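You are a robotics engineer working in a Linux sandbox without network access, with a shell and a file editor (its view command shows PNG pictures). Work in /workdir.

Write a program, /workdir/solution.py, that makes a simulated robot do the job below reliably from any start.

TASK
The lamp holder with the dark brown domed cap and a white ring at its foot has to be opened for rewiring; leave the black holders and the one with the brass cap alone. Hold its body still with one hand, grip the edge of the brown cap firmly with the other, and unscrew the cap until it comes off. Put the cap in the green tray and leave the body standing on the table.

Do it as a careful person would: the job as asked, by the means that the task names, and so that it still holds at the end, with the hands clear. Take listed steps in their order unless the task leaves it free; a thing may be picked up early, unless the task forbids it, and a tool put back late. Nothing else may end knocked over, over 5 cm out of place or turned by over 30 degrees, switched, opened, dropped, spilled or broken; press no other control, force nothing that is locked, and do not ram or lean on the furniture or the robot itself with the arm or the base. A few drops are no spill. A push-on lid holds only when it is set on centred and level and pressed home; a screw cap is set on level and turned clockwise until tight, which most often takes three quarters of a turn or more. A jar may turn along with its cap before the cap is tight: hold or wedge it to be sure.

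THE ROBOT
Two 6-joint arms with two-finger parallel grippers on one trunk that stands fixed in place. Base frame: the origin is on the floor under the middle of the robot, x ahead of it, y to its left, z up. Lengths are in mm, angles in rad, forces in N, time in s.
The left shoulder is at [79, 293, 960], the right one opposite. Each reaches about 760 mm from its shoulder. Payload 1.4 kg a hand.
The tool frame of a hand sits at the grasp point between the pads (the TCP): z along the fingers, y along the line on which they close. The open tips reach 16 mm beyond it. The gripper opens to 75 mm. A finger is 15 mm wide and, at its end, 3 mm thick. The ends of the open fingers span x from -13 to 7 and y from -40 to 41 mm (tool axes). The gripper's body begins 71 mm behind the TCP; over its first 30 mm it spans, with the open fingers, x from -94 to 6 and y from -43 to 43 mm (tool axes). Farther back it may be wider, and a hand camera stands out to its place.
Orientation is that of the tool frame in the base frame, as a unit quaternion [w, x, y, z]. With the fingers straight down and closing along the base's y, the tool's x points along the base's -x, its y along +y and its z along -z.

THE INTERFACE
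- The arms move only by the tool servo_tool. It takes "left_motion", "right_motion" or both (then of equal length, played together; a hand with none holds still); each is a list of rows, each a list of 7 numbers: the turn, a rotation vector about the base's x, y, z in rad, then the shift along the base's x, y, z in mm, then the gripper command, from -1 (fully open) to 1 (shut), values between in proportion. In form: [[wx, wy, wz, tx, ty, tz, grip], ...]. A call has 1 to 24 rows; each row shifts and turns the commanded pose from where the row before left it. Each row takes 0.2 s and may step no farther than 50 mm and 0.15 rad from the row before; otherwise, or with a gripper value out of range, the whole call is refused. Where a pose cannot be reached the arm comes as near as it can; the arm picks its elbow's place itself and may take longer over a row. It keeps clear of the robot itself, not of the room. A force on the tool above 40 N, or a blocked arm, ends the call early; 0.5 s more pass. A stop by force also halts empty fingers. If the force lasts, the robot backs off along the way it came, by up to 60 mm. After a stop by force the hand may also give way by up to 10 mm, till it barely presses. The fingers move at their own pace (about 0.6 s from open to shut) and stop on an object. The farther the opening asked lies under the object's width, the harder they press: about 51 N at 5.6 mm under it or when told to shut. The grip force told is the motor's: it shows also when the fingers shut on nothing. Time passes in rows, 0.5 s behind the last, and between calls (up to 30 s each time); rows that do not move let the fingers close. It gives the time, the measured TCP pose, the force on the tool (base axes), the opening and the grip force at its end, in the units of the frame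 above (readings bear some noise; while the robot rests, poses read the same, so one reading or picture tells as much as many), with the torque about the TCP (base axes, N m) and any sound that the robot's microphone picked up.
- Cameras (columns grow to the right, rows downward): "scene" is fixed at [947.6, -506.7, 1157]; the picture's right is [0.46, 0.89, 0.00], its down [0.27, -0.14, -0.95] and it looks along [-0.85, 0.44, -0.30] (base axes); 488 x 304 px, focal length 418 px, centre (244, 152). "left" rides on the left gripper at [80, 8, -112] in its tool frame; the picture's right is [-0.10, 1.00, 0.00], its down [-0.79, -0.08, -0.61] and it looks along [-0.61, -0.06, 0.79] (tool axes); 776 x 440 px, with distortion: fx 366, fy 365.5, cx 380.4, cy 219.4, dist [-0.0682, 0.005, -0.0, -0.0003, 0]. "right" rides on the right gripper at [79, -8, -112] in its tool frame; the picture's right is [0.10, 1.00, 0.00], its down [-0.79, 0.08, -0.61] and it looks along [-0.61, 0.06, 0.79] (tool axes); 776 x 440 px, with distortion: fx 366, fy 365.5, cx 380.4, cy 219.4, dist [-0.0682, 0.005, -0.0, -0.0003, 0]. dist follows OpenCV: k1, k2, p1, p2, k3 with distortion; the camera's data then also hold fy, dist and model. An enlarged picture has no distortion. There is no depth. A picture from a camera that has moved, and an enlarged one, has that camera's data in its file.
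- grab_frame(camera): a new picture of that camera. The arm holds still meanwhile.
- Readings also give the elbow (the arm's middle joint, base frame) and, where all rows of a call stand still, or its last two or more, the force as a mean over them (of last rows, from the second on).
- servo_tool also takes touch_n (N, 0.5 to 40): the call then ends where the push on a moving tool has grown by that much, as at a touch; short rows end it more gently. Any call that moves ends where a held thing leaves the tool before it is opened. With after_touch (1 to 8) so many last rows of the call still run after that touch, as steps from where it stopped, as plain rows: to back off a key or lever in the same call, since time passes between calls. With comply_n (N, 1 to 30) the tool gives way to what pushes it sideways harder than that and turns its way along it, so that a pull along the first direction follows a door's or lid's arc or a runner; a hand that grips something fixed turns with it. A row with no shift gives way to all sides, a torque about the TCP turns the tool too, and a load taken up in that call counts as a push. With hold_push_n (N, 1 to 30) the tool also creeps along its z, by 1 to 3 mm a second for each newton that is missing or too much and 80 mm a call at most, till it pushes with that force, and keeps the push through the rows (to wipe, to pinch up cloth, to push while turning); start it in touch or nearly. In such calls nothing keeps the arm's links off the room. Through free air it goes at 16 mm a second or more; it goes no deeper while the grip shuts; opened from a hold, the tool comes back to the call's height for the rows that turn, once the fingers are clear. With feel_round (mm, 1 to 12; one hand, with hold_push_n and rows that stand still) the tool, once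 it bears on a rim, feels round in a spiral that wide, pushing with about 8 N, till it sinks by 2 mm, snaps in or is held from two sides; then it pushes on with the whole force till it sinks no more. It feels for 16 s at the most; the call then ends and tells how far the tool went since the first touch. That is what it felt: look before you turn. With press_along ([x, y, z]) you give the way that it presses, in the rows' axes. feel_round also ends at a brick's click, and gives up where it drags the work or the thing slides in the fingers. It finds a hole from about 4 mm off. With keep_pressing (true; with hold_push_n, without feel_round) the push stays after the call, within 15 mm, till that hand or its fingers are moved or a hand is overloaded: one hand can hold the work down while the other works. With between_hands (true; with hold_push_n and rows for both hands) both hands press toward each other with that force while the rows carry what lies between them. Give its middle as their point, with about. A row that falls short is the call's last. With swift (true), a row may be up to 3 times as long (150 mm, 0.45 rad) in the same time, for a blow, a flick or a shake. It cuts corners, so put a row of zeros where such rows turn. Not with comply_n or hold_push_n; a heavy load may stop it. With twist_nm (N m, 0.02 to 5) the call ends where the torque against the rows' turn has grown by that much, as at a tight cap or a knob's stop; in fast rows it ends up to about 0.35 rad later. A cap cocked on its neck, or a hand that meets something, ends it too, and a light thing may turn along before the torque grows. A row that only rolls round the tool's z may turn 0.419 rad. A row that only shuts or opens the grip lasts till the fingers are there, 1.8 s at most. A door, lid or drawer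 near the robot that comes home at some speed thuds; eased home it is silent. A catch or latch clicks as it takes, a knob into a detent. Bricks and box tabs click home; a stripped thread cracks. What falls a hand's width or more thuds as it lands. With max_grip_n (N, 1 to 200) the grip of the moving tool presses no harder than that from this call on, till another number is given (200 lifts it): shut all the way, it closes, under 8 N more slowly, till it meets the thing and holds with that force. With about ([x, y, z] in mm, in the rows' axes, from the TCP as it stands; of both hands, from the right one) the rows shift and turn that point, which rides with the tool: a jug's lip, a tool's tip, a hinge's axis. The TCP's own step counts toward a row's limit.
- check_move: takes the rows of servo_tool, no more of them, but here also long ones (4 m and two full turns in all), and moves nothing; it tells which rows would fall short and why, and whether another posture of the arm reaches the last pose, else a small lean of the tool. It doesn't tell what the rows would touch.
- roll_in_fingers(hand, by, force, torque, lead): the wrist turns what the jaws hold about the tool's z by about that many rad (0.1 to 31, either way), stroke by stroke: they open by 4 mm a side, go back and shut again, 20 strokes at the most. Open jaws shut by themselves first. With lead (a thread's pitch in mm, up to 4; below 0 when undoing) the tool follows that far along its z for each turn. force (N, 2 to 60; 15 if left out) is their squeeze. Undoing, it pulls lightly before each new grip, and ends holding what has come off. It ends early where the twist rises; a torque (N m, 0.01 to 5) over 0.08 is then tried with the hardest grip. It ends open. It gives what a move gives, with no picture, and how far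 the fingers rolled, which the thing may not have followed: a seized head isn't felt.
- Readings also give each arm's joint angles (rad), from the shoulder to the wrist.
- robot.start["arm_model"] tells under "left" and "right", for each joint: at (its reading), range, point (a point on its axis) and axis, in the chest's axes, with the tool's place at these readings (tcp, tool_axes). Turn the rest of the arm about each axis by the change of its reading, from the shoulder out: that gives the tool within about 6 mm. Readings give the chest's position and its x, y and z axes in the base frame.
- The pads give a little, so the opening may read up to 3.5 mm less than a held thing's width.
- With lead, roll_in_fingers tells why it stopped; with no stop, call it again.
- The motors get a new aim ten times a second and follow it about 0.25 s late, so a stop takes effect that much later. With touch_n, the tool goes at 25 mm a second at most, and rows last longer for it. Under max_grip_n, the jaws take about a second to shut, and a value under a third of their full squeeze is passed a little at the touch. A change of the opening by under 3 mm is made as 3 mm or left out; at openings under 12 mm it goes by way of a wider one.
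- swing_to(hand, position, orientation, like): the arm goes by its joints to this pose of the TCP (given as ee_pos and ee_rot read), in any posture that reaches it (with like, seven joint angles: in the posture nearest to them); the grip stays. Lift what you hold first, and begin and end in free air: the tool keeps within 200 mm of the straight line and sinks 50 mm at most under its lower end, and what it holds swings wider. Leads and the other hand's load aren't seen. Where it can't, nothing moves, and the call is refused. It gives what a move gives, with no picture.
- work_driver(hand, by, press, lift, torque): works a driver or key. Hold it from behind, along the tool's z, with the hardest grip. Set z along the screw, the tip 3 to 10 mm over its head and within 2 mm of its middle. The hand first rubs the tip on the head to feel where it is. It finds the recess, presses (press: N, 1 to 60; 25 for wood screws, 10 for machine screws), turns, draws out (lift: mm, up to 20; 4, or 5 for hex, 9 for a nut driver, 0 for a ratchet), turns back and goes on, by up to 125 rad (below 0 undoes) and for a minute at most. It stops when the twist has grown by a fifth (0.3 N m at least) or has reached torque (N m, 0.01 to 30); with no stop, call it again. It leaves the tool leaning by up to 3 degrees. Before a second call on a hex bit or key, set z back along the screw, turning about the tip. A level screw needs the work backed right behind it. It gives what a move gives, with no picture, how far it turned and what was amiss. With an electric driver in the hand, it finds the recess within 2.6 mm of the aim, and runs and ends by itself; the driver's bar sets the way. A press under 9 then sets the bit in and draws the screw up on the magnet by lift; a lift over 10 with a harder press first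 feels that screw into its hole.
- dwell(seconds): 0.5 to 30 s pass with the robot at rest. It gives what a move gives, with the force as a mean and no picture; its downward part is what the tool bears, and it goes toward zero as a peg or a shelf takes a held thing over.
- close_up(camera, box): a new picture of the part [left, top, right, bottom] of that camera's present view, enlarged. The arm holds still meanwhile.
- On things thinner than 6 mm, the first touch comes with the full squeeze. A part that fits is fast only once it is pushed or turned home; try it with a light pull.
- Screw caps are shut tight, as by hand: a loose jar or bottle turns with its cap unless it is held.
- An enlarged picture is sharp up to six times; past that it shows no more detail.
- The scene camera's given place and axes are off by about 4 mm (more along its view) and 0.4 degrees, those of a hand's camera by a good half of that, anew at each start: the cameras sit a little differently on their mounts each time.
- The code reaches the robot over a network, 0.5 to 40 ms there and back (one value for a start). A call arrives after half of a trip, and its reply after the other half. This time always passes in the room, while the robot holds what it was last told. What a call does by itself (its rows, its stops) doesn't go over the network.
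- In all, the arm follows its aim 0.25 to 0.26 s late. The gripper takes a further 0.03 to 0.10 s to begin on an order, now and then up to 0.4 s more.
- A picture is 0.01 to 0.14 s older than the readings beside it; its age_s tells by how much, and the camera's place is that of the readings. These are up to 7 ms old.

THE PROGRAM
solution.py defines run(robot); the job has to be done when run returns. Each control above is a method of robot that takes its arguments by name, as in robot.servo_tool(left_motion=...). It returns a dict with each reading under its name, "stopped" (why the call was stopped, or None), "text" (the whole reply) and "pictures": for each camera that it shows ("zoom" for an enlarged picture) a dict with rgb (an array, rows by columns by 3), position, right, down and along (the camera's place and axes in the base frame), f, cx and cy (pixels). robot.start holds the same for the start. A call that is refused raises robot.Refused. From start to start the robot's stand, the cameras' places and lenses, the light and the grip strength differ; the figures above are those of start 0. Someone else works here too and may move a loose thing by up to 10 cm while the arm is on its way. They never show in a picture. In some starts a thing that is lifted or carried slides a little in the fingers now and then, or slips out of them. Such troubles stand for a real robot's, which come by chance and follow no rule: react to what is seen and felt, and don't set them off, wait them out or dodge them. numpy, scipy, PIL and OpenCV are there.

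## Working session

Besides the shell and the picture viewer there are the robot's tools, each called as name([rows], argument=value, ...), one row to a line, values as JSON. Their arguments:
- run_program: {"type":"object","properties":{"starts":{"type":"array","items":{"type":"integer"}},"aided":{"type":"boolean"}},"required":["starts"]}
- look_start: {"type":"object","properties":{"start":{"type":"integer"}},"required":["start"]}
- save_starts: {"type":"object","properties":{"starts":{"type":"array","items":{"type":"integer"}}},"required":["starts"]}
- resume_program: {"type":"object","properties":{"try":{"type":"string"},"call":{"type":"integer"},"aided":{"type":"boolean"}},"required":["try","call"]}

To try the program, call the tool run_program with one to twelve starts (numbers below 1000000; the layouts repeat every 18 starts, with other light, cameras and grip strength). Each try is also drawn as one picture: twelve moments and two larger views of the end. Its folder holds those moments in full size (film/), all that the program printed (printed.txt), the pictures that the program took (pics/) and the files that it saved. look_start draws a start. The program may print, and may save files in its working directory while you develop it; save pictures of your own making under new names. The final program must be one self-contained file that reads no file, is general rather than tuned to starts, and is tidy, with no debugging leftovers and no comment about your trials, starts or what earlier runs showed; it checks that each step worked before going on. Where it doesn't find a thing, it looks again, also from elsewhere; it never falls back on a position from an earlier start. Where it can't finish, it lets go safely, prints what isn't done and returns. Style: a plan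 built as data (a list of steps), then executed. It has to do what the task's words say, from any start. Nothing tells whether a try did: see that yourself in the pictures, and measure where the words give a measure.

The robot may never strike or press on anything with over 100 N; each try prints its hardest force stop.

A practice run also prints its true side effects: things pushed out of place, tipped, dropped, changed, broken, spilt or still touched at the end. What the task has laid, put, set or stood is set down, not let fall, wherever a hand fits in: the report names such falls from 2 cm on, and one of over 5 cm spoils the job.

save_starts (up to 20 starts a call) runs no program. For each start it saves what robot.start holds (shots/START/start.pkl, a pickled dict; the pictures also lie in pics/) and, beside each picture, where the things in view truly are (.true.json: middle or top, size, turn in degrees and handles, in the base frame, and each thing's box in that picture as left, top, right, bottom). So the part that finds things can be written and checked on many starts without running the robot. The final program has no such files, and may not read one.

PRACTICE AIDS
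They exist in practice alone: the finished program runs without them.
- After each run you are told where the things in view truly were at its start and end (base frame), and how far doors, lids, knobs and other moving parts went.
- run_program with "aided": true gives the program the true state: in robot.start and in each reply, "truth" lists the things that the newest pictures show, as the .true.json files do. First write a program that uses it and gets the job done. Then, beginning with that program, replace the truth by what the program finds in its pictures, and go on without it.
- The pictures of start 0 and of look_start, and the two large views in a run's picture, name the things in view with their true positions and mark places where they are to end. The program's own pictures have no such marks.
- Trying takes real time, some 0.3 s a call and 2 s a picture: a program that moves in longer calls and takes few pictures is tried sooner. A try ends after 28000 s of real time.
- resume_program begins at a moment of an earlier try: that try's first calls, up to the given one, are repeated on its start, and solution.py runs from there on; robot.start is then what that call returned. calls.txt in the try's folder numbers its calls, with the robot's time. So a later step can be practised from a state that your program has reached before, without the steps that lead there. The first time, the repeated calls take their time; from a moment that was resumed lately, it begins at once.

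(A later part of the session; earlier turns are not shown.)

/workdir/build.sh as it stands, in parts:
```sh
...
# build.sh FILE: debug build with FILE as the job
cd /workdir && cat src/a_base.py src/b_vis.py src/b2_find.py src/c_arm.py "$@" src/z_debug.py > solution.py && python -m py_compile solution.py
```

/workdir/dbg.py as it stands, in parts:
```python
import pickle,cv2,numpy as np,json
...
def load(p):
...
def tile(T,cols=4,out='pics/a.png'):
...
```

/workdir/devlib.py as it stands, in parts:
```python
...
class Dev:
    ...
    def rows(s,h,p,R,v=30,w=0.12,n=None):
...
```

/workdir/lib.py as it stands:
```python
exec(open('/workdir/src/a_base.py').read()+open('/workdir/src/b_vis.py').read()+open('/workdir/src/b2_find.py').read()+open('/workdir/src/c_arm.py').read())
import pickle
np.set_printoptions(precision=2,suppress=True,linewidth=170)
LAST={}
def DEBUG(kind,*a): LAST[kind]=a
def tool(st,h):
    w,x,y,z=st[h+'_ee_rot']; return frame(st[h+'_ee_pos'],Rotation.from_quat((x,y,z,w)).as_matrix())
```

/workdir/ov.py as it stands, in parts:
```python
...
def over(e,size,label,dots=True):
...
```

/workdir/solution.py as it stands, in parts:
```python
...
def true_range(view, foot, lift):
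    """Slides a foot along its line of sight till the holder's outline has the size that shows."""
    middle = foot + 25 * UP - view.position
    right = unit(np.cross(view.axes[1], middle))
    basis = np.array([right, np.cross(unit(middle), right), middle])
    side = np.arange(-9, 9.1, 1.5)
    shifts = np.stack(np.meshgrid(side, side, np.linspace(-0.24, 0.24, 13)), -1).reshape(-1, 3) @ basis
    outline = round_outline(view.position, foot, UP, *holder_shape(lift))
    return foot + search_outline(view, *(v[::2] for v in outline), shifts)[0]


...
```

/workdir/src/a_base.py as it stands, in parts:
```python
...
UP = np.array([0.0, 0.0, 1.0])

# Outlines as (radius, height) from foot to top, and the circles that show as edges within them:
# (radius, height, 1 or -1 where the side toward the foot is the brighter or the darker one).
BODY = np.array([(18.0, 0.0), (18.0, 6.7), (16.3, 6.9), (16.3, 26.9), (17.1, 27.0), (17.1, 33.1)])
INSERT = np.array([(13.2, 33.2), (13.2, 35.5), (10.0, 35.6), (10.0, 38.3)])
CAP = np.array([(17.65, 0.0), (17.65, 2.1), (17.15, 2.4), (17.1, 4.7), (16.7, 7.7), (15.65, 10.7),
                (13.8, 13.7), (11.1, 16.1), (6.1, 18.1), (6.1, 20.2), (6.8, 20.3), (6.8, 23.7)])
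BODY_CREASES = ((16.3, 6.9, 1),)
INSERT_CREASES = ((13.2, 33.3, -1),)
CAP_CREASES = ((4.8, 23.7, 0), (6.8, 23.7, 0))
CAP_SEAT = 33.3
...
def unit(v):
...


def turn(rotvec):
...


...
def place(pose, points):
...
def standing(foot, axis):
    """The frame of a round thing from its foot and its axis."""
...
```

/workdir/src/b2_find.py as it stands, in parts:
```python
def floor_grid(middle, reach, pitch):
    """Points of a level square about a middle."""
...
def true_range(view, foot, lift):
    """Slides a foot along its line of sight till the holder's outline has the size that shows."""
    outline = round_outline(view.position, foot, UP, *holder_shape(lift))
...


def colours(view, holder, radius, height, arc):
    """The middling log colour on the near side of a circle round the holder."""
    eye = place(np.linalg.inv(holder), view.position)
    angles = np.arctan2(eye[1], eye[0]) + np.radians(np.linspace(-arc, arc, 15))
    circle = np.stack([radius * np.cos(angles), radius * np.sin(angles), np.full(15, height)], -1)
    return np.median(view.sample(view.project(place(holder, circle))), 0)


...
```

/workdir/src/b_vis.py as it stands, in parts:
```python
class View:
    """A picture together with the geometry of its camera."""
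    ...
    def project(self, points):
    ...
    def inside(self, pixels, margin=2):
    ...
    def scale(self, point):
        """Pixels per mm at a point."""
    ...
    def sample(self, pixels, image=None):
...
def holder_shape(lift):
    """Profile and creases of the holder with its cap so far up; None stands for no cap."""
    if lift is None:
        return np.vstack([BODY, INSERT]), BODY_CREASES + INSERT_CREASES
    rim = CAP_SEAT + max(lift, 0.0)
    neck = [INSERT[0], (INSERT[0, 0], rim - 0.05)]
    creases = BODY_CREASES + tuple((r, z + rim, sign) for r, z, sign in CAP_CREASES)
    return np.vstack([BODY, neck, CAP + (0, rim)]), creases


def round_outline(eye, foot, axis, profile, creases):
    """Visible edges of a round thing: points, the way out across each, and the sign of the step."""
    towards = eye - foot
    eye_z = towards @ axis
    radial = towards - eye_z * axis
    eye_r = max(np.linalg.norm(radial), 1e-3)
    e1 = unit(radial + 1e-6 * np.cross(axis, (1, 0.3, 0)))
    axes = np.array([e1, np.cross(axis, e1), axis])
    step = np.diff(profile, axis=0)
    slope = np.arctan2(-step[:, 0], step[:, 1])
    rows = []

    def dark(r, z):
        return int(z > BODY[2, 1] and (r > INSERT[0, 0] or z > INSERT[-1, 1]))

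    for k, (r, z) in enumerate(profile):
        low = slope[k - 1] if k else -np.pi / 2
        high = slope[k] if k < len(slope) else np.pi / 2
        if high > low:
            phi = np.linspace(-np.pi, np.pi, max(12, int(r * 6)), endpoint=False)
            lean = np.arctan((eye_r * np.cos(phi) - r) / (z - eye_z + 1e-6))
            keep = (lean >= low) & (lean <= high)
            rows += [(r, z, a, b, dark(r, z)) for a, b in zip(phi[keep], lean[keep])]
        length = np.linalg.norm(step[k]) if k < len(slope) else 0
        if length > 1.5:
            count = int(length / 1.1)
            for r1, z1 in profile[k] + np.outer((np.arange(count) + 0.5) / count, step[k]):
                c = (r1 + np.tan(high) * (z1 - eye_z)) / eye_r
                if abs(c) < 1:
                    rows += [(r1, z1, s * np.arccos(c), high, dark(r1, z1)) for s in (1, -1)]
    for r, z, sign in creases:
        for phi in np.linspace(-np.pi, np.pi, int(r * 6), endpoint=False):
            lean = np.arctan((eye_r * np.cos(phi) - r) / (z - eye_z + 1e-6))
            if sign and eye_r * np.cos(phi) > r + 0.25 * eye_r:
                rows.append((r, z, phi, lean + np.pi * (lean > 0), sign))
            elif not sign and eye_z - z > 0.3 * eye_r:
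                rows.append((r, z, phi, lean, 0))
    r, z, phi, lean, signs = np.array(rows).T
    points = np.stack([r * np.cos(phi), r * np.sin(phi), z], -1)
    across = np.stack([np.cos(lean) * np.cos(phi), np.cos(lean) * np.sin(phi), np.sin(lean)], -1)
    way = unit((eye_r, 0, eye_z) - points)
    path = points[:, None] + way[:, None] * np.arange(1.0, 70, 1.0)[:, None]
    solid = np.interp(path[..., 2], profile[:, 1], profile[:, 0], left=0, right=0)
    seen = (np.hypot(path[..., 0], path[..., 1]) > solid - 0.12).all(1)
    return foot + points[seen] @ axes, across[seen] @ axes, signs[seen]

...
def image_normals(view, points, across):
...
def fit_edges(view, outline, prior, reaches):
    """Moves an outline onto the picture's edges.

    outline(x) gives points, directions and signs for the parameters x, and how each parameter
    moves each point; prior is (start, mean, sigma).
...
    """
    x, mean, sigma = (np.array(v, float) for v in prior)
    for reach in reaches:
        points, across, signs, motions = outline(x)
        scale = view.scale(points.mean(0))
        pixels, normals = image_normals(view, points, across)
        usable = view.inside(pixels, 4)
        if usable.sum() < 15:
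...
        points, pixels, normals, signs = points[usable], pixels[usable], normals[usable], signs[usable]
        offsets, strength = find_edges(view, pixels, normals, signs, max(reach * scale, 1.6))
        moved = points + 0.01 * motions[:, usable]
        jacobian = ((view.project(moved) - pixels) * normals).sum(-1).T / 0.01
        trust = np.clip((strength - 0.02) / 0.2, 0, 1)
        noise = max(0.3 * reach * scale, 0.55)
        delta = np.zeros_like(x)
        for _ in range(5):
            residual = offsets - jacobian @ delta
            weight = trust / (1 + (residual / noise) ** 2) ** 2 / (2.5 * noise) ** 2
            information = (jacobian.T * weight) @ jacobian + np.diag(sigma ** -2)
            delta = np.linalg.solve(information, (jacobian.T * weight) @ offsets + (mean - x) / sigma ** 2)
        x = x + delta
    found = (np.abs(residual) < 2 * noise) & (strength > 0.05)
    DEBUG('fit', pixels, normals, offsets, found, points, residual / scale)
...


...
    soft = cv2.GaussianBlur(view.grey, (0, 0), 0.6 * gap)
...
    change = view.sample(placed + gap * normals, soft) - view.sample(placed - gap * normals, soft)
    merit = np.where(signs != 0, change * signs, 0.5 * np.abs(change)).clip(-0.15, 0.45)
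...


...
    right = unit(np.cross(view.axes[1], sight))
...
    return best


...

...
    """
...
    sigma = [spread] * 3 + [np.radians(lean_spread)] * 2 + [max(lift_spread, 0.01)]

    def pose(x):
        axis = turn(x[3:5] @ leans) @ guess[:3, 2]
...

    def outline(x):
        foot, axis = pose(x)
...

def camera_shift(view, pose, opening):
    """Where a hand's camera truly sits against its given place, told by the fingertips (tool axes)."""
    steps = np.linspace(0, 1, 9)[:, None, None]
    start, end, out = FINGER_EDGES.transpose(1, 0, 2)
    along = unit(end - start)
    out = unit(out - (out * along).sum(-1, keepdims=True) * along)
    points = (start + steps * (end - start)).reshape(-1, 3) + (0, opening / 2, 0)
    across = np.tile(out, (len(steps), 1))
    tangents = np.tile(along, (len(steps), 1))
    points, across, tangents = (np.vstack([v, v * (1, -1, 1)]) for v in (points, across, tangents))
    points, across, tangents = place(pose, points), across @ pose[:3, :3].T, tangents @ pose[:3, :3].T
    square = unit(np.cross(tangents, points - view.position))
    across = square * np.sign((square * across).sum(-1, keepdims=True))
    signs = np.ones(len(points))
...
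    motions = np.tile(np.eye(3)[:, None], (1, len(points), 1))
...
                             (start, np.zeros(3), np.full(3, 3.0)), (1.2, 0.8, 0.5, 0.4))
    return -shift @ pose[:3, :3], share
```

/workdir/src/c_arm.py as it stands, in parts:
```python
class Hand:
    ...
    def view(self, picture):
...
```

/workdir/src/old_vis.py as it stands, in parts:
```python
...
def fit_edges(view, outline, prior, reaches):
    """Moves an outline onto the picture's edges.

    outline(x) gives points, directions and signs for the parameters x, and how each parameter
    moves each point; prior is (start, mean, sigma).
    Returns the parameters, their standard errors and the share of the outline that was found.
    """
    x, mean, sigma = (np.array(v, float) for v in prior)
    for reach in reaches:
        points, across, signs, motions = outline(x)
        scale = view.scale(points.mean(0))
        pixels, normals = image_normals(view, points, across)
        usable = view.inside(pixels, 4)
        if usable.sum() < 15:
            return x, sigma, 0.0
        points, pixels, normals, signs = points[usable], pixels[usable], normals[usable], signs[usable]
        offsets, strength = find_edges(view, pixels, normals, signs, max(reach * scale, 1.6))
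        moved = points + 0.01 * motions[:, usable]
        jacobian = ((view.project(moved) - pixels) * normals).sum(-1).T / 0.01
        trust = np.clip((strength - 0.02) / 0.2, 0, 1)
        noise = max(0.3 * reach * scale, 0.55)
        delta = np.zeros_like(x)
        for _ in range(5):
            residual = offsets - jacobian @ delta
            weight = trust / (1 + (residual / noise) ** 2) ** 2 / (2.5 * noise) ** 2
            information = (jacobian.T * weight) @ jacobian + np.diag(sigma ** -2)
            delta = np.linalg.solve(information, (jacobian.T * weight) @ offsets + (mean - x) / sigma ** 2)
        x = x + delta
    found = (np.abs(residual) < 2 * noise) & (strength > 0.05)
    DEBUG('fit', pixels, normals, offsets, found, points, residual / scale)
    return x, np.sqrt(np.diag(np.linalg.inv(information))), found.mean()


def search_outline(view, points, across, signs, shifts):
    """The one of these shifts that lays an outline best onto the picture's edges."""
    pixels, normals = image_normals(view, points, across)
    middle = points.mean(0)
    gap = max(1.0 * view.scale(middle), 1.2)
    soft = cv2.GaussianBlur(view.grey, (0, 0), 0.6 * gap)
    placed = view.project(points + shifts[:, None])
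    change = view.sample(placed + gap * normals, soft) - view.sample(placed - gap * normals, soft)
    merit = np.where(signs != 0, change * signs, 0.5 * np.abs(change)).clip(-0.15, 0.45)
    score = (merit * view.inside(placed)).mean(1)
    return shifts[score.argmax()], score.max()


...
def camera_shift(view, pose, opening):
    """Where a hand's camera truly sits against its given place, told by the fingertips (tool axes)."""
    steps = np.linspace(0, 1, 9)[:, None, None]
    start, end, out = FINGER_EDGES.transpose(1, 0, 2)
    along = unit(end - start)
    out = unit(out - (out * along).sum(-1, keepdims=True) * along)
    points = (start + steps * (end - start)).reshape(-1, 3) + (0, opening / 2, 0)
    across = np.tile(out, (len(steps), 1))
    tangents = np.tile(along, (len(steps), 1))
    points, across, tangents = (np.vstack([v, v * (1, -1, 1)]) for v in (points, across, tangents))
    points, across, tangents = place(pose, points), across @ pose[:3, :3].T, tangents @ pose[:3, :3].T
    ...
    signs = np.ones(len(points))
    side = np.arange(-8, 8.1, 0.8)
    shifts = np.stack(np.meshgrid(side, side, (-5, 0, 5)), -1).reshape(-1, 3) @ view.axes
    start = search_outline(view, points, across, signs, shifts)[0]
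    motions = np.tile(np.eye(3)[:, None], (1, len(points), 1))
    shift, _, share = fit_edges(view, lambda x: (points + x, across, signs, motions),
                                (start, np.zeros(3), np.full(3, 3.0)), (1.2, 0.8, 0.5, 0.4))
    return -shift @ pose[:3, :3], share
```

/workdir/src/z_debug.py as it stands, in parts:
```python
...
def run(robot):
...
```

```bash
cd /workdir && cp src/b_vis.py src/old_vis.py && python - <<'E'
import re
s=open('src/b_vis.py').read()
a=s.index('def search_outline'); b=s.index('def camera_shift')
new='''def match_outline(view, points, across, signs, moves):
    """How well an outline lies on the picture's edges after each of these moves of its points."""
    normals = image_normals(view, points, across)[1]
    gap = max(1.0 * view.scale(points.mean(0)), 1.2)
    soft = cv2.GaussianBlur(view.grey, (0, 0), 0.6 * gap)
    placed = view.project(points + moves)
    change = view.sample(placed + gap * normals, soft) - view.sample(placed - gap * normals, soft)
    merit = np.where(signs != 0, change * signs, 0.5 * np.abs(change)).clip(-0.15, 0.45)
    return (merit * view.inside(placed)).mean(1)


def best_shifts(view, outline, side, depth, count=1):
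    """The shifts across and along the line of sight, well apart from each other, that suit an outline best."""
    points, across, signs = (v[::2] for v in outline[:3])
    sight = unit(points.mean(0) - view.position)
    right = unit(np.cross(view.axes[1], sight))
    steps = np.stack(np.meshgrid(side, side, depth), -1).reshape(-1, 3)
    shifts = steps @ np.array([right, np.cross(sight, right), sight])
    score, best = match_outline(view, points, across, signs, shifts[:, None]), []
    while len(best) < count and score.max() > -1:
        best.append(shifts[score.argmax()])
        score[np.linalg.norm((steps - steps[score.argmax()])[:, :2], axis=1) < 5] = -1
    return best


def fit_round(view, guess, shape, spread, lean_spread, lift_spread=0.0):
    """A round thing near a guess; shape(rise) gives its profile and creases with the cap risen by so much.

    Returns its frame, that rise, and the share of its outline that shows.
    """
    waist, leans = min(CAP_SEAT, shape(0)[0][-1, 1] * 0.6), guess[:3, :2].T
    middle = place(guess, waist * UP)
    sigma = [spread] * 3 + [np.radians(lean_spread)] * 2 + [max(lift_spread, 0.01)]

    def pose(x):
        axis = turn(x[3:5] @ leans) @ guess[:3, 2]
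        return middle + x[:3] - waist * axis, axis

    def outline(x):
        foot, axis = pose(x)
        points, across, signs = round_outline(view.position, foot, axis, *shape(x[5]))
        motions = [*(np.tile(way, (len(points), 1)) for way in np.eye(3)),
                   *(np.cross(way, points - middle - x[:3]) for way in leans),
                   np.outer((points - foot) @ axis > CAP_SEAT - 0.05, axis)]
        return points, across, signs, np.array(motions)

    def refine(x):
        x[:3] += best_shifts(view, outline(x), np.arange(-2, 2.1, 0.7), np.linspace(-1, 1, 7) * min(spread, 8))[0]
        *edges, motions = outline(x)
        tilts = floor_grid(np.zeros(3), 2, 0.25).reshape(-1, 3)[:, :2]
        score = match_outline(view, *edges, np.tensordot(tilts * sigma[3], motions[3:5], 1))
        x[3:5] = tilts[(score - 0.002 * (tilts ** 2).sum(1)).argmax()] * sigma[3]
        return fit_edges(view, outline, (x, np.zeros(6), sigma), (1.5, 1.5, 1.0, 0.7, 0.5, 0.4))

    best = np.zeros(6), 0.0
    side, depth = np.arange(-spread, spread + 0.1, 1.5), np.linspace(-1, 1, 5) * min(spread, 24)
    for shift in best_shifts(view, outline(best[0]), side, depth, 6):
        best = max(best, refine(np.append(shift, np.zeros(3))), key=lambda fit: fit[1])
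        if best[1] > 0.62:
            break
    return standing(*pose(best[0])), best[0][5], best[1]


def fit_holder(view, guess, lift, spread, lean_spread, lift_spread=0.0):
    """The holder near a guess: its frame, the lift of its cap, and the share of its outline that shows."""
    if lift is None:
        found, _, share = fit_round(view, guess, lambda _: holder_shape(None), spread, lean_spread)
        return found, None, share
    found, rise, share = fit_round(view, guess, lambda rise: holder_shape(lift + rise), spread, lean_spread, lift_spread)
    return found, max(lift + rise, 0.0), share


'''
s=s[:a]+new+s[b:]
s=s.replace("""    Returns the parameters, their standard errors and the share of the outline that was found.""","""    Returns the parameters and the share of the outline that was found.""")
s=s.replace("return x, sigma, 0.0","return x, 0.0").replace("return x, np.sqrt(np.diag(np.linalg.inv(information))), found.mean()","return x, found.mean()")
s=s.replace("""    side = np.arange(-8, 8.1, 0.8)
    shifts = np.stack(np.meshgrid(side, side, (-5, 0, 5)), -1).reshape(-1, 3) @ view.axes
    start = search_outline(view, points, across, signs, shifts)[0]
""","""    start = best_shifts(view, (points, across, signs), np.arange(-8, 8.1, 0.8), (-5, 0, 5))[0]
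""").replace("""    shift, _, share = fit_edges(view, lambda x: (points + x, across, signs, motions),
                                (start""","""    shift, share = fit_edges(view, lambda x: (points + x, across, signs, motions),
                             (start""")
open('src/b_vis.py','w').write(s)
s=open('src/b2_find.py').read()
a=s.index('    middle = foot + 25 * UP - view.position'); b=s.index('def colours')
s=s[:a]+'''    outline = round_outline(view.position, foot, UP, *holder_shape(lift))
    depth = np.linspace(-0.24, 0.24, 13) * np.linalg.norm(foot - view.position)
    return foot + best_shifts(view, outline, np.arange(-9, 9.1, 1.5), depth)[0]


'''+s[b:]
open('src/b2_find.py','w').write(s)
E
cat > t19.py <<'E'
"""regression of fit_holder on logged locates"""
from lib import *
import lib,sys,glob,time
from multiprocessing import Pool
cv2.setNumThreads(1)
def one(run):
    L=pickle.load(open(run+'/log.pkl','rb')); out=[]
    for i,e in enumerate(L):
        d=[x for x in e.get('data',[]) if len(x)==6]
        if not d: continue
        pos,guess,lift,sp,ls,lf=d[0]
        n=[x for x in e['notes'] if 'sees foot' in x][0]
        old=float(n.split('share ')[1]); f=lambda k:np.array(n.split(k+' [')[1].split(']')[0].split(),float)
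        v=View(e['pic'],pos-e['pic']['position']); t=time.process_time()
        F,l,sh=fit_holder(v,guess,lift,sp,ls,lf)
        out.append((run[5:],i,e['name'],sp,old,sh,F[:3,3]-f('foot'),np.degrees(F[:2,2]),f('axis'),time.process_time()-t))
    return out
if __name__=='__main__':
    R=sum(Pool(4).map(one,sys.argv[1:]),[])
    for r in R:
        if abs(r[5]-r[4])>0.06 or np.linalg.norm(r[6])>2 or r[5]<0.55: print(r[0],r[1],r[2][:1],r[3],f'{r[4]:.2f}->{r[5]:.2f}',r[6],r[8],r[7],f'{r[9]:.1f}s')
    print(len(R),np.mean([r[4] for r in R]),np.mean([r[5] for r in R]),np.mean([r[9] for r in R]))
E
OMP_NUM_THREADS=1 python t19.py runs/013_start* runs/012_start1
```

```text
013_start0 12 r 30 0.73->0.67 [-1.74  1.65 -4.25] [-1.5 -2.3] [ 2.52 -4.23] 0.3s
013_start0 15 r 10 0.90->0.64 [-2.54  3.19 -1.7 ] [-2.1 -1.4] [ 2.02 -5.61] 0.4s
013_start0 16 r 5 0.81->0.65 [-0.45 -1.57  0.29] [-2.1 -1.4] [-1.66  0.17] 0.1s
013_start0 17 r 3 0.83->0.69 [-1.99  2.42  0.49] [-2.  -1.4] [ 1.28 -5.44] 0.1s
013_start0 18 r 3 0.86->0.66 [-2.45  2.27  0.61] [-2.1 -1.6] [ 1.78 -5.32] 0.1s
013_start0 19 r 3 0.92->0.70 [2.39 1.54 1.8 ] [-1.9 -2. ] [-6.16 -5.25] 0.1s
013_start0 20 l 25 0.31->0.38 [  1.59 -13.56 -25.59] [-4.   3.8] [-4.26  4.64] 0.5s
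013_start0 32 l 25 0.26->0.30 [ -2.78   8.39 -15.14] [-3.7  2.9] [-0.52  4.08] 0.6s
013_start0 44 r 10 0.90->0.63 [-2.12  3.31 -1.78] [-2.1 -1.5] [ 1.5  -5.92] 0.1s
013_start0 45 r 5 0.89->0.63 [-2.29  3.2  -0.97] [-2.2 -1.4] [ 1.62 -5.88] 0.1s
013_start0 46 r 3 0.88->0.62 [-2.43  2.76  0.54] [-2.1 -1.4] [ 1.52 -5.88] 0.1s
013_start0 47 r 3 0.87->0.64 [-2.38  2.56  0.63] [-2.1 -1.5] [ 1.44 -5.8 ] 0.1s
013_start0 48 r 3 0.91->0.69 [2.36 1.48 1.64] [-2.4 -2. ] [-6.41 -5.13] 0.1s
013_start0 49 l 25 0.31->0.37 [ -0.6    0.11 -13.19] [-4.2  2.8] [-3.2   2.28] 0.6s
013_start0 53 r 30 0.76->0.63 [-1.57 -0.38 -0.87] [-1.5 -2.8] [ 1.33 -2.09] 0.3s
013_start0 57 r 5 0.89->0.63 [-2.32  3.4  -0.98] [-2.1 -1.3] [ 1.68 -5.94] 0.1s
013_start0 58 r 3 0.82->0.63 [-2.08  2.91  0.66] [-2.1 -1.4] [ 0.92 -6.15] 0.1s
013_start0 59 r 3 0.90->0.66 [-1.99  2.87  0.63] [-2.2 -1.4] [ 0.94 -6.06] 0.1s
013_start0 61 l 25 0.32->0.40 [  0.83   3.   -12.52] [-4.1  3.8] [-4.45  4.02] 0.6s
013_start0 65 r 30 0.64->0.66 [-0.26  1.31 -4.09] [ 1.1 -0.9] [ 2.63 -2.67] 0.3s
013_start0 68 r 10 0.90->0.62 [-3.21  1.34 -2.47] [-2.1 -1.4] [ 3.25 -2.73] 0.1s
013_start0 69 r 5 0.88->0.69 [1.11 3.   1.22] [-2.1 -1.4] [-3.94 -6.48] 0.1s
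013_start2 12 r 30 0.63->0.73 [-0.57  0.26  2.19] [-2.1 -0.8] [-1.07 -1.95] 0.3s
013_start2 22 r 30 0.76->0.66 [1.98 1.24 1.93] [2.1 0.9] [-1.46 -1.72] 0.3s
013_start2 26 r 5 0.91->0.70 [2.08 2.75 0.98] [2.  1.7] [-1.3  -2.78] 0.1s
013_start2 27 r 3 0.92->0.64 [-1.46  3.12  0.84] [2.1 1.7] [ 4.45 -3.39] 0.1s
013_start2 29 r 3 0.92->0.66 [1.56 1.83 1.64] [1.6 0.7] [-0.94 -3.02] 0.1s
013_start2 30 l 25 0.50->0.49 [ 0.6  -0.43 -0.25] [ 1.5 -1.2] [ 0.79 -1.42] 0.5s
013_start2 31 l 10 0.60->0.61 [-0.24  2.89  0.66] [ 0.9 -1. ] [ 1.86 -0.07] 0.4s
013_start2 44 l 3 0.65->0.59 [ 0.1  -0.37  0.12] [ 1.  -1.5] [ 0.83 -0.9 ] 0.1s
013_start3 12 r 30 0.74->0.64 [-1.13  1.4  -0.62] [-4.8 -0.4] [-3.02 -2.63] 0.3s
013_start3 22 r 30 0.70->0.63 [-0.26  2.02 -8.76] [-2.2 -1.8] [-2.54 -3.07] 0.3s
013_start3 32 r 30 0.81->0.66 [ 1.24  3.31 -5.28] [0.1 0.7] [-2.5  -3.53] 0.3s
013_start3 36 r 5 0.89->0.63 [-0.1   3.5   1.04] [-0.1  1.4] [ 0.07 -4.36] 0.3s
013_start3 37 r 3 0.91->0.63 [-1.91  2.71  0.72] [0.1 1.4] [ 3.35 -3.03] 0.1s
013_start3 38 r 3 0.92->0.61 [-1.74  2.59  0.8 ] [0.2 1.4] [ 2.98 -2.83] 0.1s
013_start3 39 r 3 0.90->0.68 [2.16 1.23 1.7 ] [-0.3  0.5] [-3.83 -2.36] 0.1s
013_start3 40 l 25 0.50->0.49 [ 0.02 -0.16 -0.07] [ 1.5 -0.2] [ 1.41 -0.26] 0.5s
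013_start3 60 l 3 0.65->0.73 [-0.7  -0.82 -0.17] [1.7 0.3] [1.84 0.24] 0.1s
013_start3 70 l 3 0.60->0.71 [-0.5   0.28 -0.01] [1.  0.5] [1.32 0.13] 0.1s
013_start4 15 r 30 0.79->0.69 [ 2.08  3.97 -3.17] [ 1.6 -2.2] [-0.94 -7.68] 0.3s
013_start4 18 r 10 0.86->0.66 [-0.57  0.87 -0.08] [ 1.4 -2.1] [ 2.24 -3.42] 0.1s
013_start4 19 r 5 0.80->0.68 [1.55 2.85 1.27] [ 1.4 -2.1] [-1.14 -6.98] 0.1s
013_start4 20 r 3 0.84->0.64 [-1.96  2.97  0.77] [ 1.4 -2. ] [ 4.3  -6.82] 0.1s
013_start4 21 r 3 0.85->0.66 [-2.17  2.87  0.8 ] [ 1.3 -2. ] [ 4.66 -6.61] 0.1s
013_start4 22 r 3 0.47->0.91 [ 1.46 -0.93 -0.7 ] [ 3.3 -5.5] [ 1.63 -2.45] 0.1s
013_start4 26 r 30 0.80->0.66 [-0.41  2.04 -2.55] [ 1.7 -2.1] [ 2.71 -4.46] 0.3s
013_start4 30 r 5 0.88->0.62 [-1.48  1.77 -0.84] [ 1.5 -2. ] [ 3.71 -4.27] 0.1s
013_start4 36 r 30 0.81->0.60 [ 0.06  2.37 -2.16] [ 1.5 -2.3] [ 1.85 -5.52] 0.6s
013_start4 40 r 5 0.82->0.71 [1.2  3.08 1.08] [ 1.4 -2. ] [-0.59 -7.14] 0.2s
013_start4 46 r 30 0.79->0.68 [-0.32  2.01 -2.83] [ 1.7 -1.9] [ 2.6  -4.13] 0.3s
013_start4 51 r 3 0.81->0.66 [-2.07  2.74  1.  ] [ 1.4 -2.2] [ 4.54 -6.75] 0.1s
013_start4 52 r 3 0.88->0.66 [-2.24  2.79  0.73] [ 1.3 -2. ] [ 4.77 -6.49] 0.1s
013_start4 53 r 3 0.90->0.66 [2.22 1.43 1.61] [ 1.2 -2.6] [-2.51 -5.72] 0.1s
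013_start4 65 l 3 0.73->0.81 [-0.03  0.   -0.42] [-4.   2.7] [-3.57  1.19] 0.1s
013_start4 96 l 3 0.80->0.63 [-0.39 -1.   -0.49] [-3.  -3.5] [-2.77 -4.12] 0.1s
013_start5 15 r 10 0.89->0.64 [-1.67  2.11  0.42] [ 0.8 -0.3] [ 3.68 -3.99] 0.1s
013_start5 16 r 5 0.92->0.72 [3.03 1.26 0.94] [ 0.8 -0.2] [-4.17 -2.3 ] 0.1s
013_start5 17 r 3 0.88->0.69 [-1.72  2.44  0.64] [ 1.  -0.2] [ 3.93 -4.3 ] 0.1s
013_start5 18 r 3 0.91->0.67 [-1.89  2.51  0.64] [0.9 0. ] [ 4.09 -4.18] 0.1s
013_start5 19 r 3 0.91->0.72 [2.26 1.48 1.94] [ 0.6 -0.5] [-3.39 -3.81] 0.1s
013_start5 20 l 25 0.32->0.66 [  0.54  -5.37 -24.81] [-0.7 -2.8] [-1.43 -0.88] 0.3s
013_start5 24 r 30 0.89->0.72 [-1.95  3.36 -7.36] [1.1 0.1] [ 4.88 -3.49] 0.3s
013_start5 27 r 10 0.87->0.71 [-0.87  2.79  0.34] [ 0.8 -0.1] [ 2.37 -4.76] 0.1s
013_start5 28 r 5 0.85->0.66 [-1.26  2.73  0.98] [ 0.9 -0.1] [ 2.97 -4.74] 0.1s
013_start5 29 r 3 0.85->0.69 [-1.71  2.52  0.65] [ 0.8 -0.2] [ 3.7 -4.4] 0.1s
013_start5 30 r 3 0.89->0.68 [-2.13  2.23  0.51] [ 0.8 -0.3] [ 4.34 -4.05] 0.1s
013_start5 31 r 3 0.92->0.72 [2.39 1.48 1.62] [ 0.8 -0.7] [-3.1  -3.68] 0.1s
013_start5 32 l 25 0.32->0.60 [ -0.35   0.41 -24.84] [-1.3 -1.5] [-1.39 -1.13] 0.6s
013_start5 36 r 30 0.87->0.68 [-1.75  3.16 -6.97] [ 1.1 -0.1] [ 4.66 -3.59] 0.3s
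013_start5 39 r 10 0.82->0.67 [-0.82  2.61  0.52] [ 0.9 -0.3] [ 2.34 -4.78] 0.1s
013_start5 40 r 5 0.85->0.64 [0.7  2.44 2.07] [ 0.8 -0.7] [-0.52 -5.31] 0.1s
013_start5 41 r 3 0.86->0.69 [-1.86  2.31  0.65] [ 0.8 -0.3] [ 3.95 -4.22] 0.1s
013_start5 42 r 3 0.89->0.65 [-1.87  2.58  0.69] [ 0.9 -0.1] [ 3.89 -4.34] 0.1s
013_start5 43 r 3 0.92->0.70 [2.24 1.48 1.63] [ 0.4 -0.8] [-3.29 -3.89] 0.1s
013_start5 44 l 25 0.32->0.45 [  0.54  -3.05 -24.87] [ 0.2 -2.9] [-2.36  1.82] 0.6s
013_start5 48 r 30 0.86->0.71 [-0.89  2.25 -5.63] [ 1.8 -0.7] [ 4.57 -3.54] 0.3s
013_start5 52 r 5 0.87->0.66 [-1.52  2.55  0.94] [ 0.9 -0.1] [ 3.42 -4.51] 0.1s
013_start5 53 r 3 0.89->0.71 [-1.76  2.6   0.53] [ 0.8 -0.2] [ 3.74 -4.48] 0.1s
013_start5 54 r 3 0.85->0.64 [-2.22  2.46  0.65] [ 0.9 -0.2] [ 4.43 -4.22] 0.1s
013_start5 55 r 3 0.91->0.68 [-1.67 -2.72  0.67] [ 0.5 -0.8] [2.11 1.93] 0.1s
013_start5 56 l 25 0.37->0.61 [  0.42   0.32 -26.05] [-0.8 -2.2] [-0.8  -1.52] 0.6s
013_start5 60 r 30 0.87->0.67 [-0.96  1.88 -2.36] [ 1.3 -0.3] [ 2.88 -2.51] 0.3s
013_start5 64 r 5 0.88->0.65 [-1.55  2.61  0.89] [ 0.9 -0.1] [ 3.58 -4.46] 0.1s
013_start6 12 r 30 0.89->0.68 [1.07 0.9  1.74] [ 1.2 -0.7] [-0.85 -2.79] 0.3s
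013_start6 16 r 5 0.90->0.71 [2.29 2.61 0.98] [ 1.  -0.6] [-2.74 -4.87] 0.1s
013_start6 17 r 3 0.92->0.68 [-1.69  2.58  0.59] [ 1.1 -0.8] [ 4.03 -4.97] 0.1s
013_start6 18 r 3 0.93->0.67 [-1.92  2.73  0.63] [ 1.  -0.5] [ 4.17 -4.98] 0.1s
013_start6 19 r 3 0.94->0.73 [2.24 2.37 0.66] [ 0.5 -1. ] [-2.97 -5.  ] 0.1s
013_start6 34 l 3 0.78->0.67 [-1.49  0.22 -0.17] [-5.7  6. ] [-3.77  5.34] 0.1s
013_start6 47 l 3 0.76->0.59 [-1.21 -0.33 -0.2 ] [-4.8  5.1] [-3.47  5.08] 0.1s
012_start1 3 r 30 0.30->0.35 [-22.92 -16.87 -23.7 ] [-0.4 -0.2] [ 0.25 -0.79] 0.7s
012_start1 13 r 30 0.82->0.69 [3.   1.83 0.97] [0.2 1.4] [-4.43 -1.72] 0.4s
012_start1 16 r 30 0.27->0.33 [ -7.53  -1.69 -31.77] [1.7 0.5] [ 1.93 -0.13] 0.6s
012_start1 18 r 30 0.20->0.28 [-2.05 -0.2   7.66] [1.4 0.4] [3.25 0.83] 0.6s
012_start1 20 r 30 0.25->0.26 [ 14.16  15.05 -15.88] [ 0.1 -0.5] [ 1.99 -1.7 ] 0.7s
012_start1 25 r 30 0.79->0.62 [ 1.06  3.24 -5.97] [0.5 1.7] [-1.91 -2.41] 0.6s
012_start1 35 r 30 0.28->0.32 [ -8.01  -2.52 -30.29] [ 0.4 -0.6] [ 0.33 -0.29] 0.6s
012_start1 42 r 30 0.78->0.64 [ 1.07  3.36 -5.61] [0.6 1.7] [-1.94 -2.65] 0.3s
012_start1 45 r 10 0.91->0.66 [-1.05  2.86  0.57] [0.6 2.2] [ 2.39 -2.51] 0.1s
012_start1 46 r 5 0.90->0.63 [-1.8   3.86 -1.09] [0.5 2.2] [ 3.31 -3.28] 0.1s
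012_start1 47 r 3 0.88->0.68 [-1.71  2.05  1.4 ] [0.4 1.5] [ 3.13 -2.36] 0.1s
012_start1 48 r 3 0.90->0.69 [-1.57  2.86  0.47] [0.4 2.2] [ 2.97 -2.38] 0.1s
012_start1 51 l 10 0.79->0.69 [ 0.01 -0.64 -0.51] [-3.4  4.2] [-3.33  3.27] 0.1s
012_start1 66 l 3 0.59->0.60 [-1.99  0.34 -0.48] [-2.7  0.5] [-1.46 -1.19] 0.2s
012_start1 67 l 3 0.80->0.74 [-0.02  0.01 -0.02] [-2.1 -0.8] [-2.12 -0.83] 0.1s
012_start1 74 l 3 0.81->0.72 [-0.52 -1.26 -0.48] [-2.4 -1.3] [-2.34 -1.85] 0.1s
012_start1 76 l 3 0.65->0.75 [-0.17 -0.35  0.04] [-2.4 -2. ] [-2.33 -1.6 ] 0.1s
012_start1 77 l 3 0.78->0.84 [ 0.32 -2.08 -0.42] [-2.1 -0.9] [-1.98 -0.55] 0.1s
012_start1 79 l 3 0.79->0.73 [-0.03 -0.04 -0.07] [-2.2 -0.6] [-2.08 -0.82] 0.1s
012_start1 97 r 30 0.62->0.83 [ 0.33  0.09 -0.27] [0.2 2.3] [0.07 2.2 ] 0.3s
012_start1 98 r 10 0.70->0.86 [ 0.61  0.18 -0.48] [-0.2  2.2] [-0.37  2.15] 0.1s
012_start1 99 r 5 0.69->0.82 [ 0.43  0.15 -0.25] [-0.5  2.5] [-0.59  2.41] 0.1s
012_start1 100 r 8 0.50->0.72 [-0.83 -0.86  1.59] [2.1 3.4] [-0.35  2.13] 0.1s
012_start1 101 r 10 0.58->0.68 [ 0.77  0.32 -0.21] [-0.7  2.2] [-1.43  1.95] 0.1s
452 0.7603097345132742 0.7305735083670772 0.13520012832079645
```

```bash
cd /workdir && python - <<'E'
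s=open('src/b_vis.py').read()
s=s.replace('''def match_outline(view, points, across, signs, moves):
    """How well an outline lies on the picture's edges after each of these moves of its points."""
    normals = image_normals(view, points, across)[1]
    gap = max(1.0 * view.scale(points.mean(0)), 1.2)''','''def match_outline(view, points, across, signs, moves, slack):
    """How well an outline lies on the picture's edges, give or take a slack, after each of these moves."""
    normals = image_normals(view, points, across)[1]
    gap = max(slack * view.scale(points.mean(0)), 1.2)''')
s=s.replace("match_outline(view, points, across, signs, shifts[:, None]), []","match_outline(view, points, across, signs, shifts[:, None], 0.7 * (side[1] - side[0])), []")
s=s.replace("np.tensordot(tilts * sigma[3], motions[3:5], 1))","np.tensordot(tilts * sigma[3], motions[3:5], 1), 0.45)")
open('src/b_vis.py','w').write(s)
s=open('t19.py').read()
s=s.replace("if abs(r[5]-r[4])>0.06 or np.linalg.norm(r[6])>2 or r[5]<0.55: print","if r[5]-r[4]<-0.08 or r[5]<0.55 or (r[2][0]=='r' and r[5]<0.7): print")
s=s.replace("Pool(4)","Pool(2)")
open('t19.py','w').write(s)
E
OMP_NUM_THREADS=1 python t19.py runs/013_start* | tail -50; grep -n "out of reach" runs/013_start4/trace.txt | cut -c1-520 | tail -3
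```

```text
013_start0 17 r 3 0.83->0.71 [2.21 2.44 1.18] [-2.  -1.4] [-5.66 -5.54] 0.1s
013_start0 20 l 25 0.31->0.54 [  1.4   -9.63 -24.58] [-4.   3.8] [-3.62  0.86] 0.5s
013_start0 24 r 30 0.67->0.66 [ 0.14  0.99 -0.08] [ 2.6 -1.2] [ 2.5  -2.82] 0.2s
013_start0 28 r 5 0.67->0.65 [-0.13  0.18  0.01] [ 4.  -2.3] [ 4.09 -2.52] 0.1s
013_start0 29 r 3 0.66->0.65 [-0.04  0.08  0.02] [ 3.5 -3.3] [ 3.55 -3.36] 0.1s
013_start0 30 r 3 0.64->0.64 [0.23 0.53 0.09] [ 3.3 -3.8] [ 2.94 -4.71] 0.1s
013_start0 32 l 25 0.26->0.37 [ -5.39  23.01 -11.25] [-3.7  2.9] [3.21 1.97] 0.4s
013_start0 53 r 30 0.76->0.65 [-1.94 -0.59 -4.11] [-1.5 -2.8] [ 2.76 -1.44] 0.3s
013_start0 65 r 30 0.64->0.64 [-0.29  1.04 -3.96] [ 1.1 -0.9] [ 2.61 -2.21] 0.3s
013_start0 68 r 10 0.90->0.64 [-3.45  1.4  -4.66] [-2.1 -1.4] [ 3.7  -2.04] 0.1s
013_start2 15 r 10 0.66->0.67 [ 0.05 -0.01  0.05] [-2.6 -2.2] [-2.63 -2.21] 0.1s
013_start2 16 r 5 0.68->0.68 [ 0.   -0.05 -0.01] [-3.4 -3.7] [-3.38 -3.65] 0.1s
013_start2 17 r 3 0.67->0.68 [-0.4   0.22 -0.02] [-4.  -5.2] [-3.41 -5.53] 0.1s
013_start2 18 r 3 0.69->0.69 [ 0.07  0.   -0.05] [-2.7 -7.4] [-2.73 -7.35] 0.1s
013_start2 30 l 25 0.50->0.50 [ 0.6  -0.43 -0.25] [ 1.5 -1.2] [ 0.79 -1.41] 0.4s
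013_start3 15 r 10 0.66->0.67 [ 0.   -0.02  0.01] [-5.1 -1.5] [-5.19 -1.49] 0.1s
013_start3 16 r 5 0.66->0.66 [-0.02 -0.03  0.05] [-5.1 -3.4] [-5.11 -3.45] 0.1s
013_start3 17 r 3 0.65->0.68 [-0.34  1.11  0.1 ] [-5.7 -4.7] [-5.12 -6.46] 0.1s
013_start3 18 r 3 0.68->0.68 [0.03 0.02 0.05] [-4.5 -6.8] [-4.49 -6.82] 0.1s
013_start3 25 r 10 0.63->0.64 [-0.38  0.54 -0.04] [-4.  -2.5] [-3.38 -3.43] 0.1s
013_start3 26 r 5 0.66->0.66 [-0.03 -0.01  0.02] [-4.3 -3.8] [-4.25 -3.79] 0.1s
013_start3 27 r 3 0.65->0.66 [-0.06  0.05  0.03] [-5.3 -5.1] [-5.24 -5.07] 0.1s
013_start3 28 r 3 0.69->0.69 [0.09 0.03 0.07] [-4.5 -7. ] [-4.56 -7.06] 0.1s
013_start3 32 r 30 0.81->0.68 [ 2.57  3.12 -4.67] [0.1 0.7] [-4.39 -3.11] 0.3s
013_start3 39 r 3 0.90->0.81 [0.16 0.9  0.07] [-0.3  0.5] [-0.4  -0.46] 0.1s
013_start3 40 l 25 0.50->0.49 [ 0.02 -0.16 -0.07] [ 1.5 -0.2] [ 1.42 -0.27] 0.4s
013_start3 86 r 8 0.70->0.70 [-0.04  0.02 -0.  ] [-0.8 -1.6] [-0.75 -1.57] 0.1s
013_start4 15 r 30 0.79->0.69 [ 2.37  4.01 -3.09] [ 1.6 -2.2] [-1.43 -7.7 ] 0.3s
013_start4 32 r 3 0.66->0.66 [ 0.77 -0.18  0.07] [-0.4 -8.6] [-1.61 -8.46] 0.1s
013_start4 36 r 30 0.81->0.70 [-0.14  1.34 -1.81] [ 1.5 -2.3] [ 2.03 -3.95] 0.2s
013_start4 42 r 3 0.68->0.68 [0.   0.03 0.04] [-1.5 -8.2] [-1.5  -8.23] 0.1s
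013_start4 46 r 30 0.79->0.68 [-0.3   2.04 -2.87] [ 1.7 -1.9] [ 2.6  -4.17] 0.2s
013_start5 12 r 30 0.81->0.66 [1.4  1.29 3.32] [ 1.6 -0.9] [-0.65 -4.23] 0.2s
013_start5 17 r 3 0.88->0.72 [1.95 2.89 1.  ] [ 1.  -0.2] [-2.17 -5.02] 0.1s
013_start5 28 r 5 0.85->0.69 [2.26 2.28 0.93] [ 0.9 -0.1] [-2.92 -3.93] 0.1s
013_start5 29 r 3 0.85->0.72 [1.83 2.97 1.04] [ 0.8 -0.2] [-2.16 -5.12] 0.1s
013_start5 36 r 30 0.87->0.65 [-1.63  3.05 -6.35] [ 1.1 -0.1] [ 4.25 -3.43] 0.3s
013_start5 66 r 3 0.68->0.70 [0.26 0.32 0.14] [-3.  -4.8] [-3.47 -5.43] 0.1s
380 0.7623421052631579 0.76812323907846 0.10846407849210515
36:   #43 !! ["right hand out of reach, approached as far as the arm can: row 3 (row 3: the arm would meet the robot's body; short by 7.0 mm and 0.0 rad)"]
```

```bash
cd /workdir && cat > t20.py <<'E'
from lib import *
from dbg import tile
T=[]
for s,i in ((0,15),(0,12),(2,15),(3,15),(4,15),(5,15),(6,15),(0,14),(3,14),(5,14),(0,6),(4,6)):
    L=pickle.load(open(f'runs/013_start{s}/log.pkl','rb')); e=L[i]
    px=e['fits'][-1][0] if 'fits' in e else np.array([[300,200],[400,300]])
    c=(px.min(0)+px.max(0))/2; r=(px.max(0)-px.min(0)).max()*0.6; k=320/2/r
    M=np.array([[k,0,160-k*c[0]],[0,k,160-k*c[1]]]); T.append(cv2.warpAffine(e['pic']['rgb'][:,:,::-1].copy(),M,(320,320),flags=cv2.INTER_CUBIC))
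tile(T,6)
E
python t20.py
```

```text
(no output)
```

View /workdir/pics/a.png

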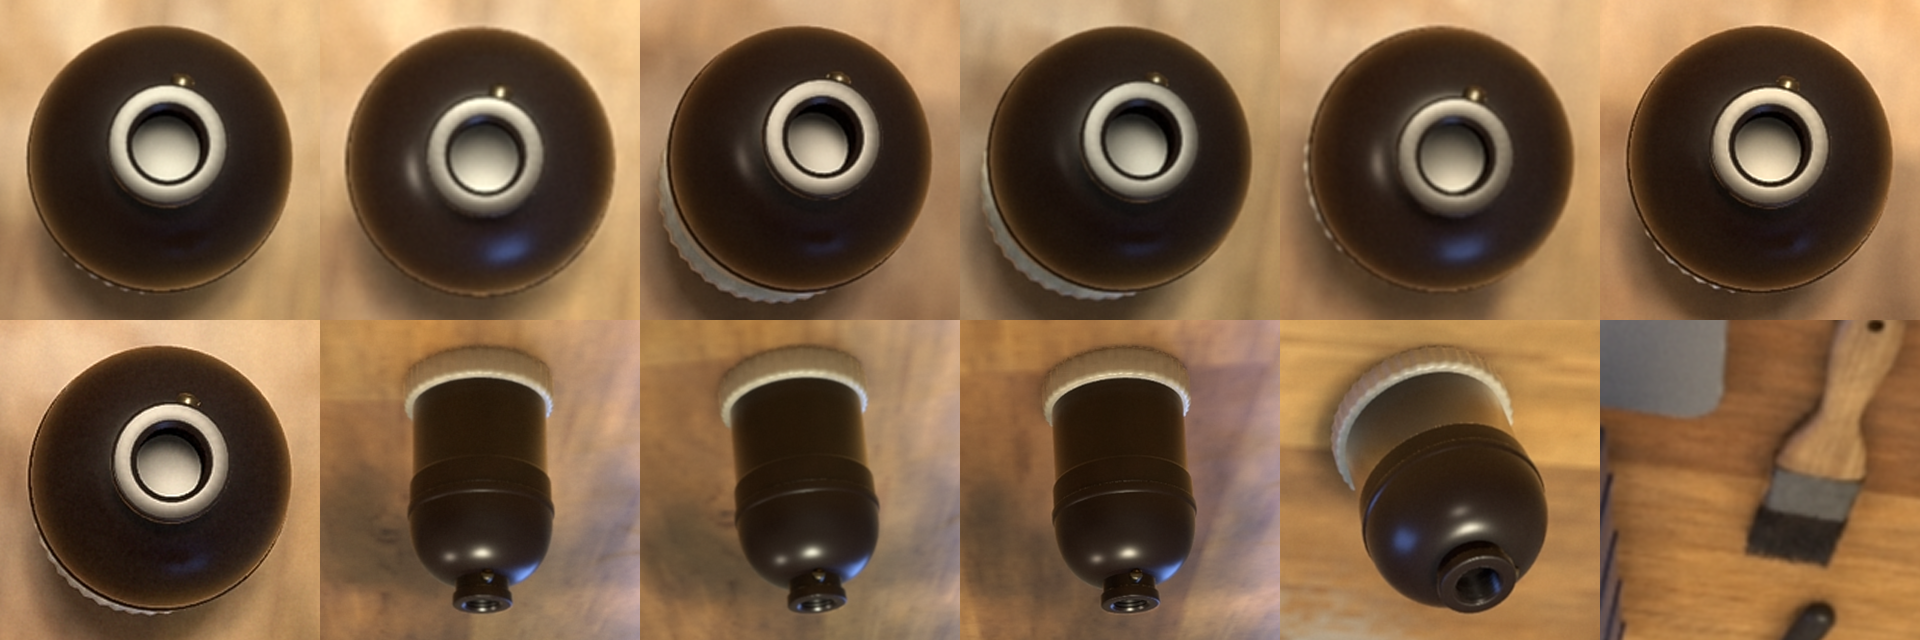

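```bash
cd /workdir && python - <<'E'
s=open('src/a_base.py').read()
s=s.replace('''# Outlines as (radius, height) from foot to top, and the circles that show as edges within them:
# (radius, height, 1 or -1 where the side toward the foot is the brighter or the darker one).
''','''# Outlines as (radius, height) from foot to top. Creases are circles on the flank that show as edges:
# (radius, height, 1 or -1 where the side toward the foot is the brighter or the darker one).
# Rims are such circles on top, signed by their outer side as they glint from straight above.
''')
s=s.replace("CAP_CREASES = ((4.8, 23.7, 0), (6.8, 23.7, 0))","CAP_RIMS = ((4.8, 23.7, 1), (6.7, 23.7, -1))")
open('src/a_base.py','w').write(s)
s=open('src/b_vis.py').read()
s=s.replace('''"""Profile and creases of the holder with its cap so far up; None stands for no cap."""''','''"""Profile, creases and rims of the holder with its cap so far up; None stands for no cap."""''')
s=s.replace("BODY_CREASES + INSERT_CREASES\n","BODY_CREASES + INSERT_CREASES, ()\n")
s=s.replace('''    creases = BODY_CREASES + tuple((r, z + rim, sign) for r, z, sign in CAP_CREASES)
    return np.vstack([BODY, neck, CAP + (0, rim)]), creases
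''','''    return np.vstack([BODY, neck, CAP + (0, rim)]), BODY_CREASES, np.add(CAP_RIMS, (0, rim, 0))
''')
s=s.replace("def round_outline(eye, foot, axis, profile, creases):","def round_outline(eye, foot, axis, profile, creases, rims):")
a=s.index("    for r, z, sign in creases:"); b=s.index("    r, z, phi, lean, signs = np.array(rows).T")
s=s[:a]+'''    for r, z, sign in creases:
        for phi, lean in zip(*circle(r, z)):
            if eye_r * np.cos(phi) > r + 0.25 * eye_r:
                rows.append((r, z, phi, lean + np.pi * (lean > 0), sign))
    for r, z, sign in rims:
        if eye_z - z > 0.3 * eye_r:
            rows += [(r, z, a, b, sign * (eye_z - z > 2.5 * eye_r)) for a, b in zip(*circle(r, z))]
'''+s[b:]
s=s.replace('''    for k, (r, z) in enumerate(profile):
''','''    def circle(r, z):
        phi = np.linspace(-np.pi, np.pi, max(12, int(r * 6)), endpoint=False)
        return phi, np.arctan((eye_r * np.cos(phi) - r) / (z - eye_z + 1e-6))

    for k, (r, z) in enumerate(profile):
''')
s=s.replace('''            phi = np.linspace(-np.pi, np.pi, max(12, int(r * 6)), endpoint=False)
            lean = np.arctan((eye_r * np.cos(phi) - r) / (z - eye_z + 1e-6))
            keep''','''            phi, lean = circle(r, z)
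            keep''')
open('src/b_vis.py','w').write(s)
E
OMP_NUM_THREADS=1 python t19.py runs/013_start* | tail -50
```

```text
013_start0 20 l 25 0.31->0.54 [  1.4   -9.63 -24.58] [-4.   3.8] [-3.62  0.86] 0.5s
013_start0 32 l 25 0.26->0.37 [ -5.39  23.01 -11.25] [-3.7  2.9] [3.21 1.97] 0.5s
013_start2 18 r 3 0.69->0.55 [-1.57 -3.03  0.43] [-2.7 -7.4] [ 0.55 -1.64] 0.2s
013_start2 30 l 25 0.50->0.50 [ 0.6  -0.43 -0.25] [ 1.5 -1.2] [ 0.79 -1.41] 0.5s
013_start3 39 r 3 0.90->0.77 [0.18 0.93 0.47] [-0.3  0.5] [-0.44 -0.57] 0.1s
013_start3 40 l 25 0.50->0.49 [ 0.02 -0.16 -0.07] [ 1.5 -0.2] [ 1.42 -0.27] 0.4s
013_start3 86 r 8 0.70->0.70 [-0.04  0.02 -0.  ] [-0.8 -1.6] [-0.75 -1.57] 0.1s
380 0.7623421052631579 0.7867554002884686 0.11146685012631577
```

```bash
cd /workdir && cat > t21.py <<'E'
"""t21.py run:idx ... refit and draw"""
from lib import *
import lib,sys
from ov import over
from dbg import tile
T=[]
for a in sys.argv[2:]:
    r,i=a.split(':'); e=pickle.load(open(f'runs/{r}/log.pkl','rb'))[int(i)]
    pos,guess,lift,sp,ls,lf=[x for x in e['data'] if len(x)==6][0]
    v=View(e['pic'],pos-e['pic']['position'])
    F,l,sh=fit_holder(v,guess,lift,sp,ls,lf)
    fit_holder(v,F,l,0.5,0.3,0)
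    print(a,F[:3,3]-guess[:3,3],round(sh,2))
    T.append(over(dict(pic=e['pic'],fits=[lib.LAST['fit']]),int(sys.argv[1]),f'{a} {sh:.2f}'))
tile(T,2000//int(sys.argv[1]))
E
python t21.py 490 013_start0:20 013_start0:32 013_start2:30 013_start2:31 013_start2:32 013_start2:33 013_start2:35 013_start2:44
```

```text
Traceback (most recent call last):
  File "/workdir/t21.py", line 12, in <module>
    fit_holder(v,F,l,0.5,0.3,0)
    ~~~~~~~~~~^^^^^^^^^^^^^^^^^
  File "<string>", line 341, in fit_holder
  File "<string>", line 329, in fit_round
  File "<string>", line 291, in best_shifts
IndexError: index 1 is out of bounds for axis 0 with size 1
```

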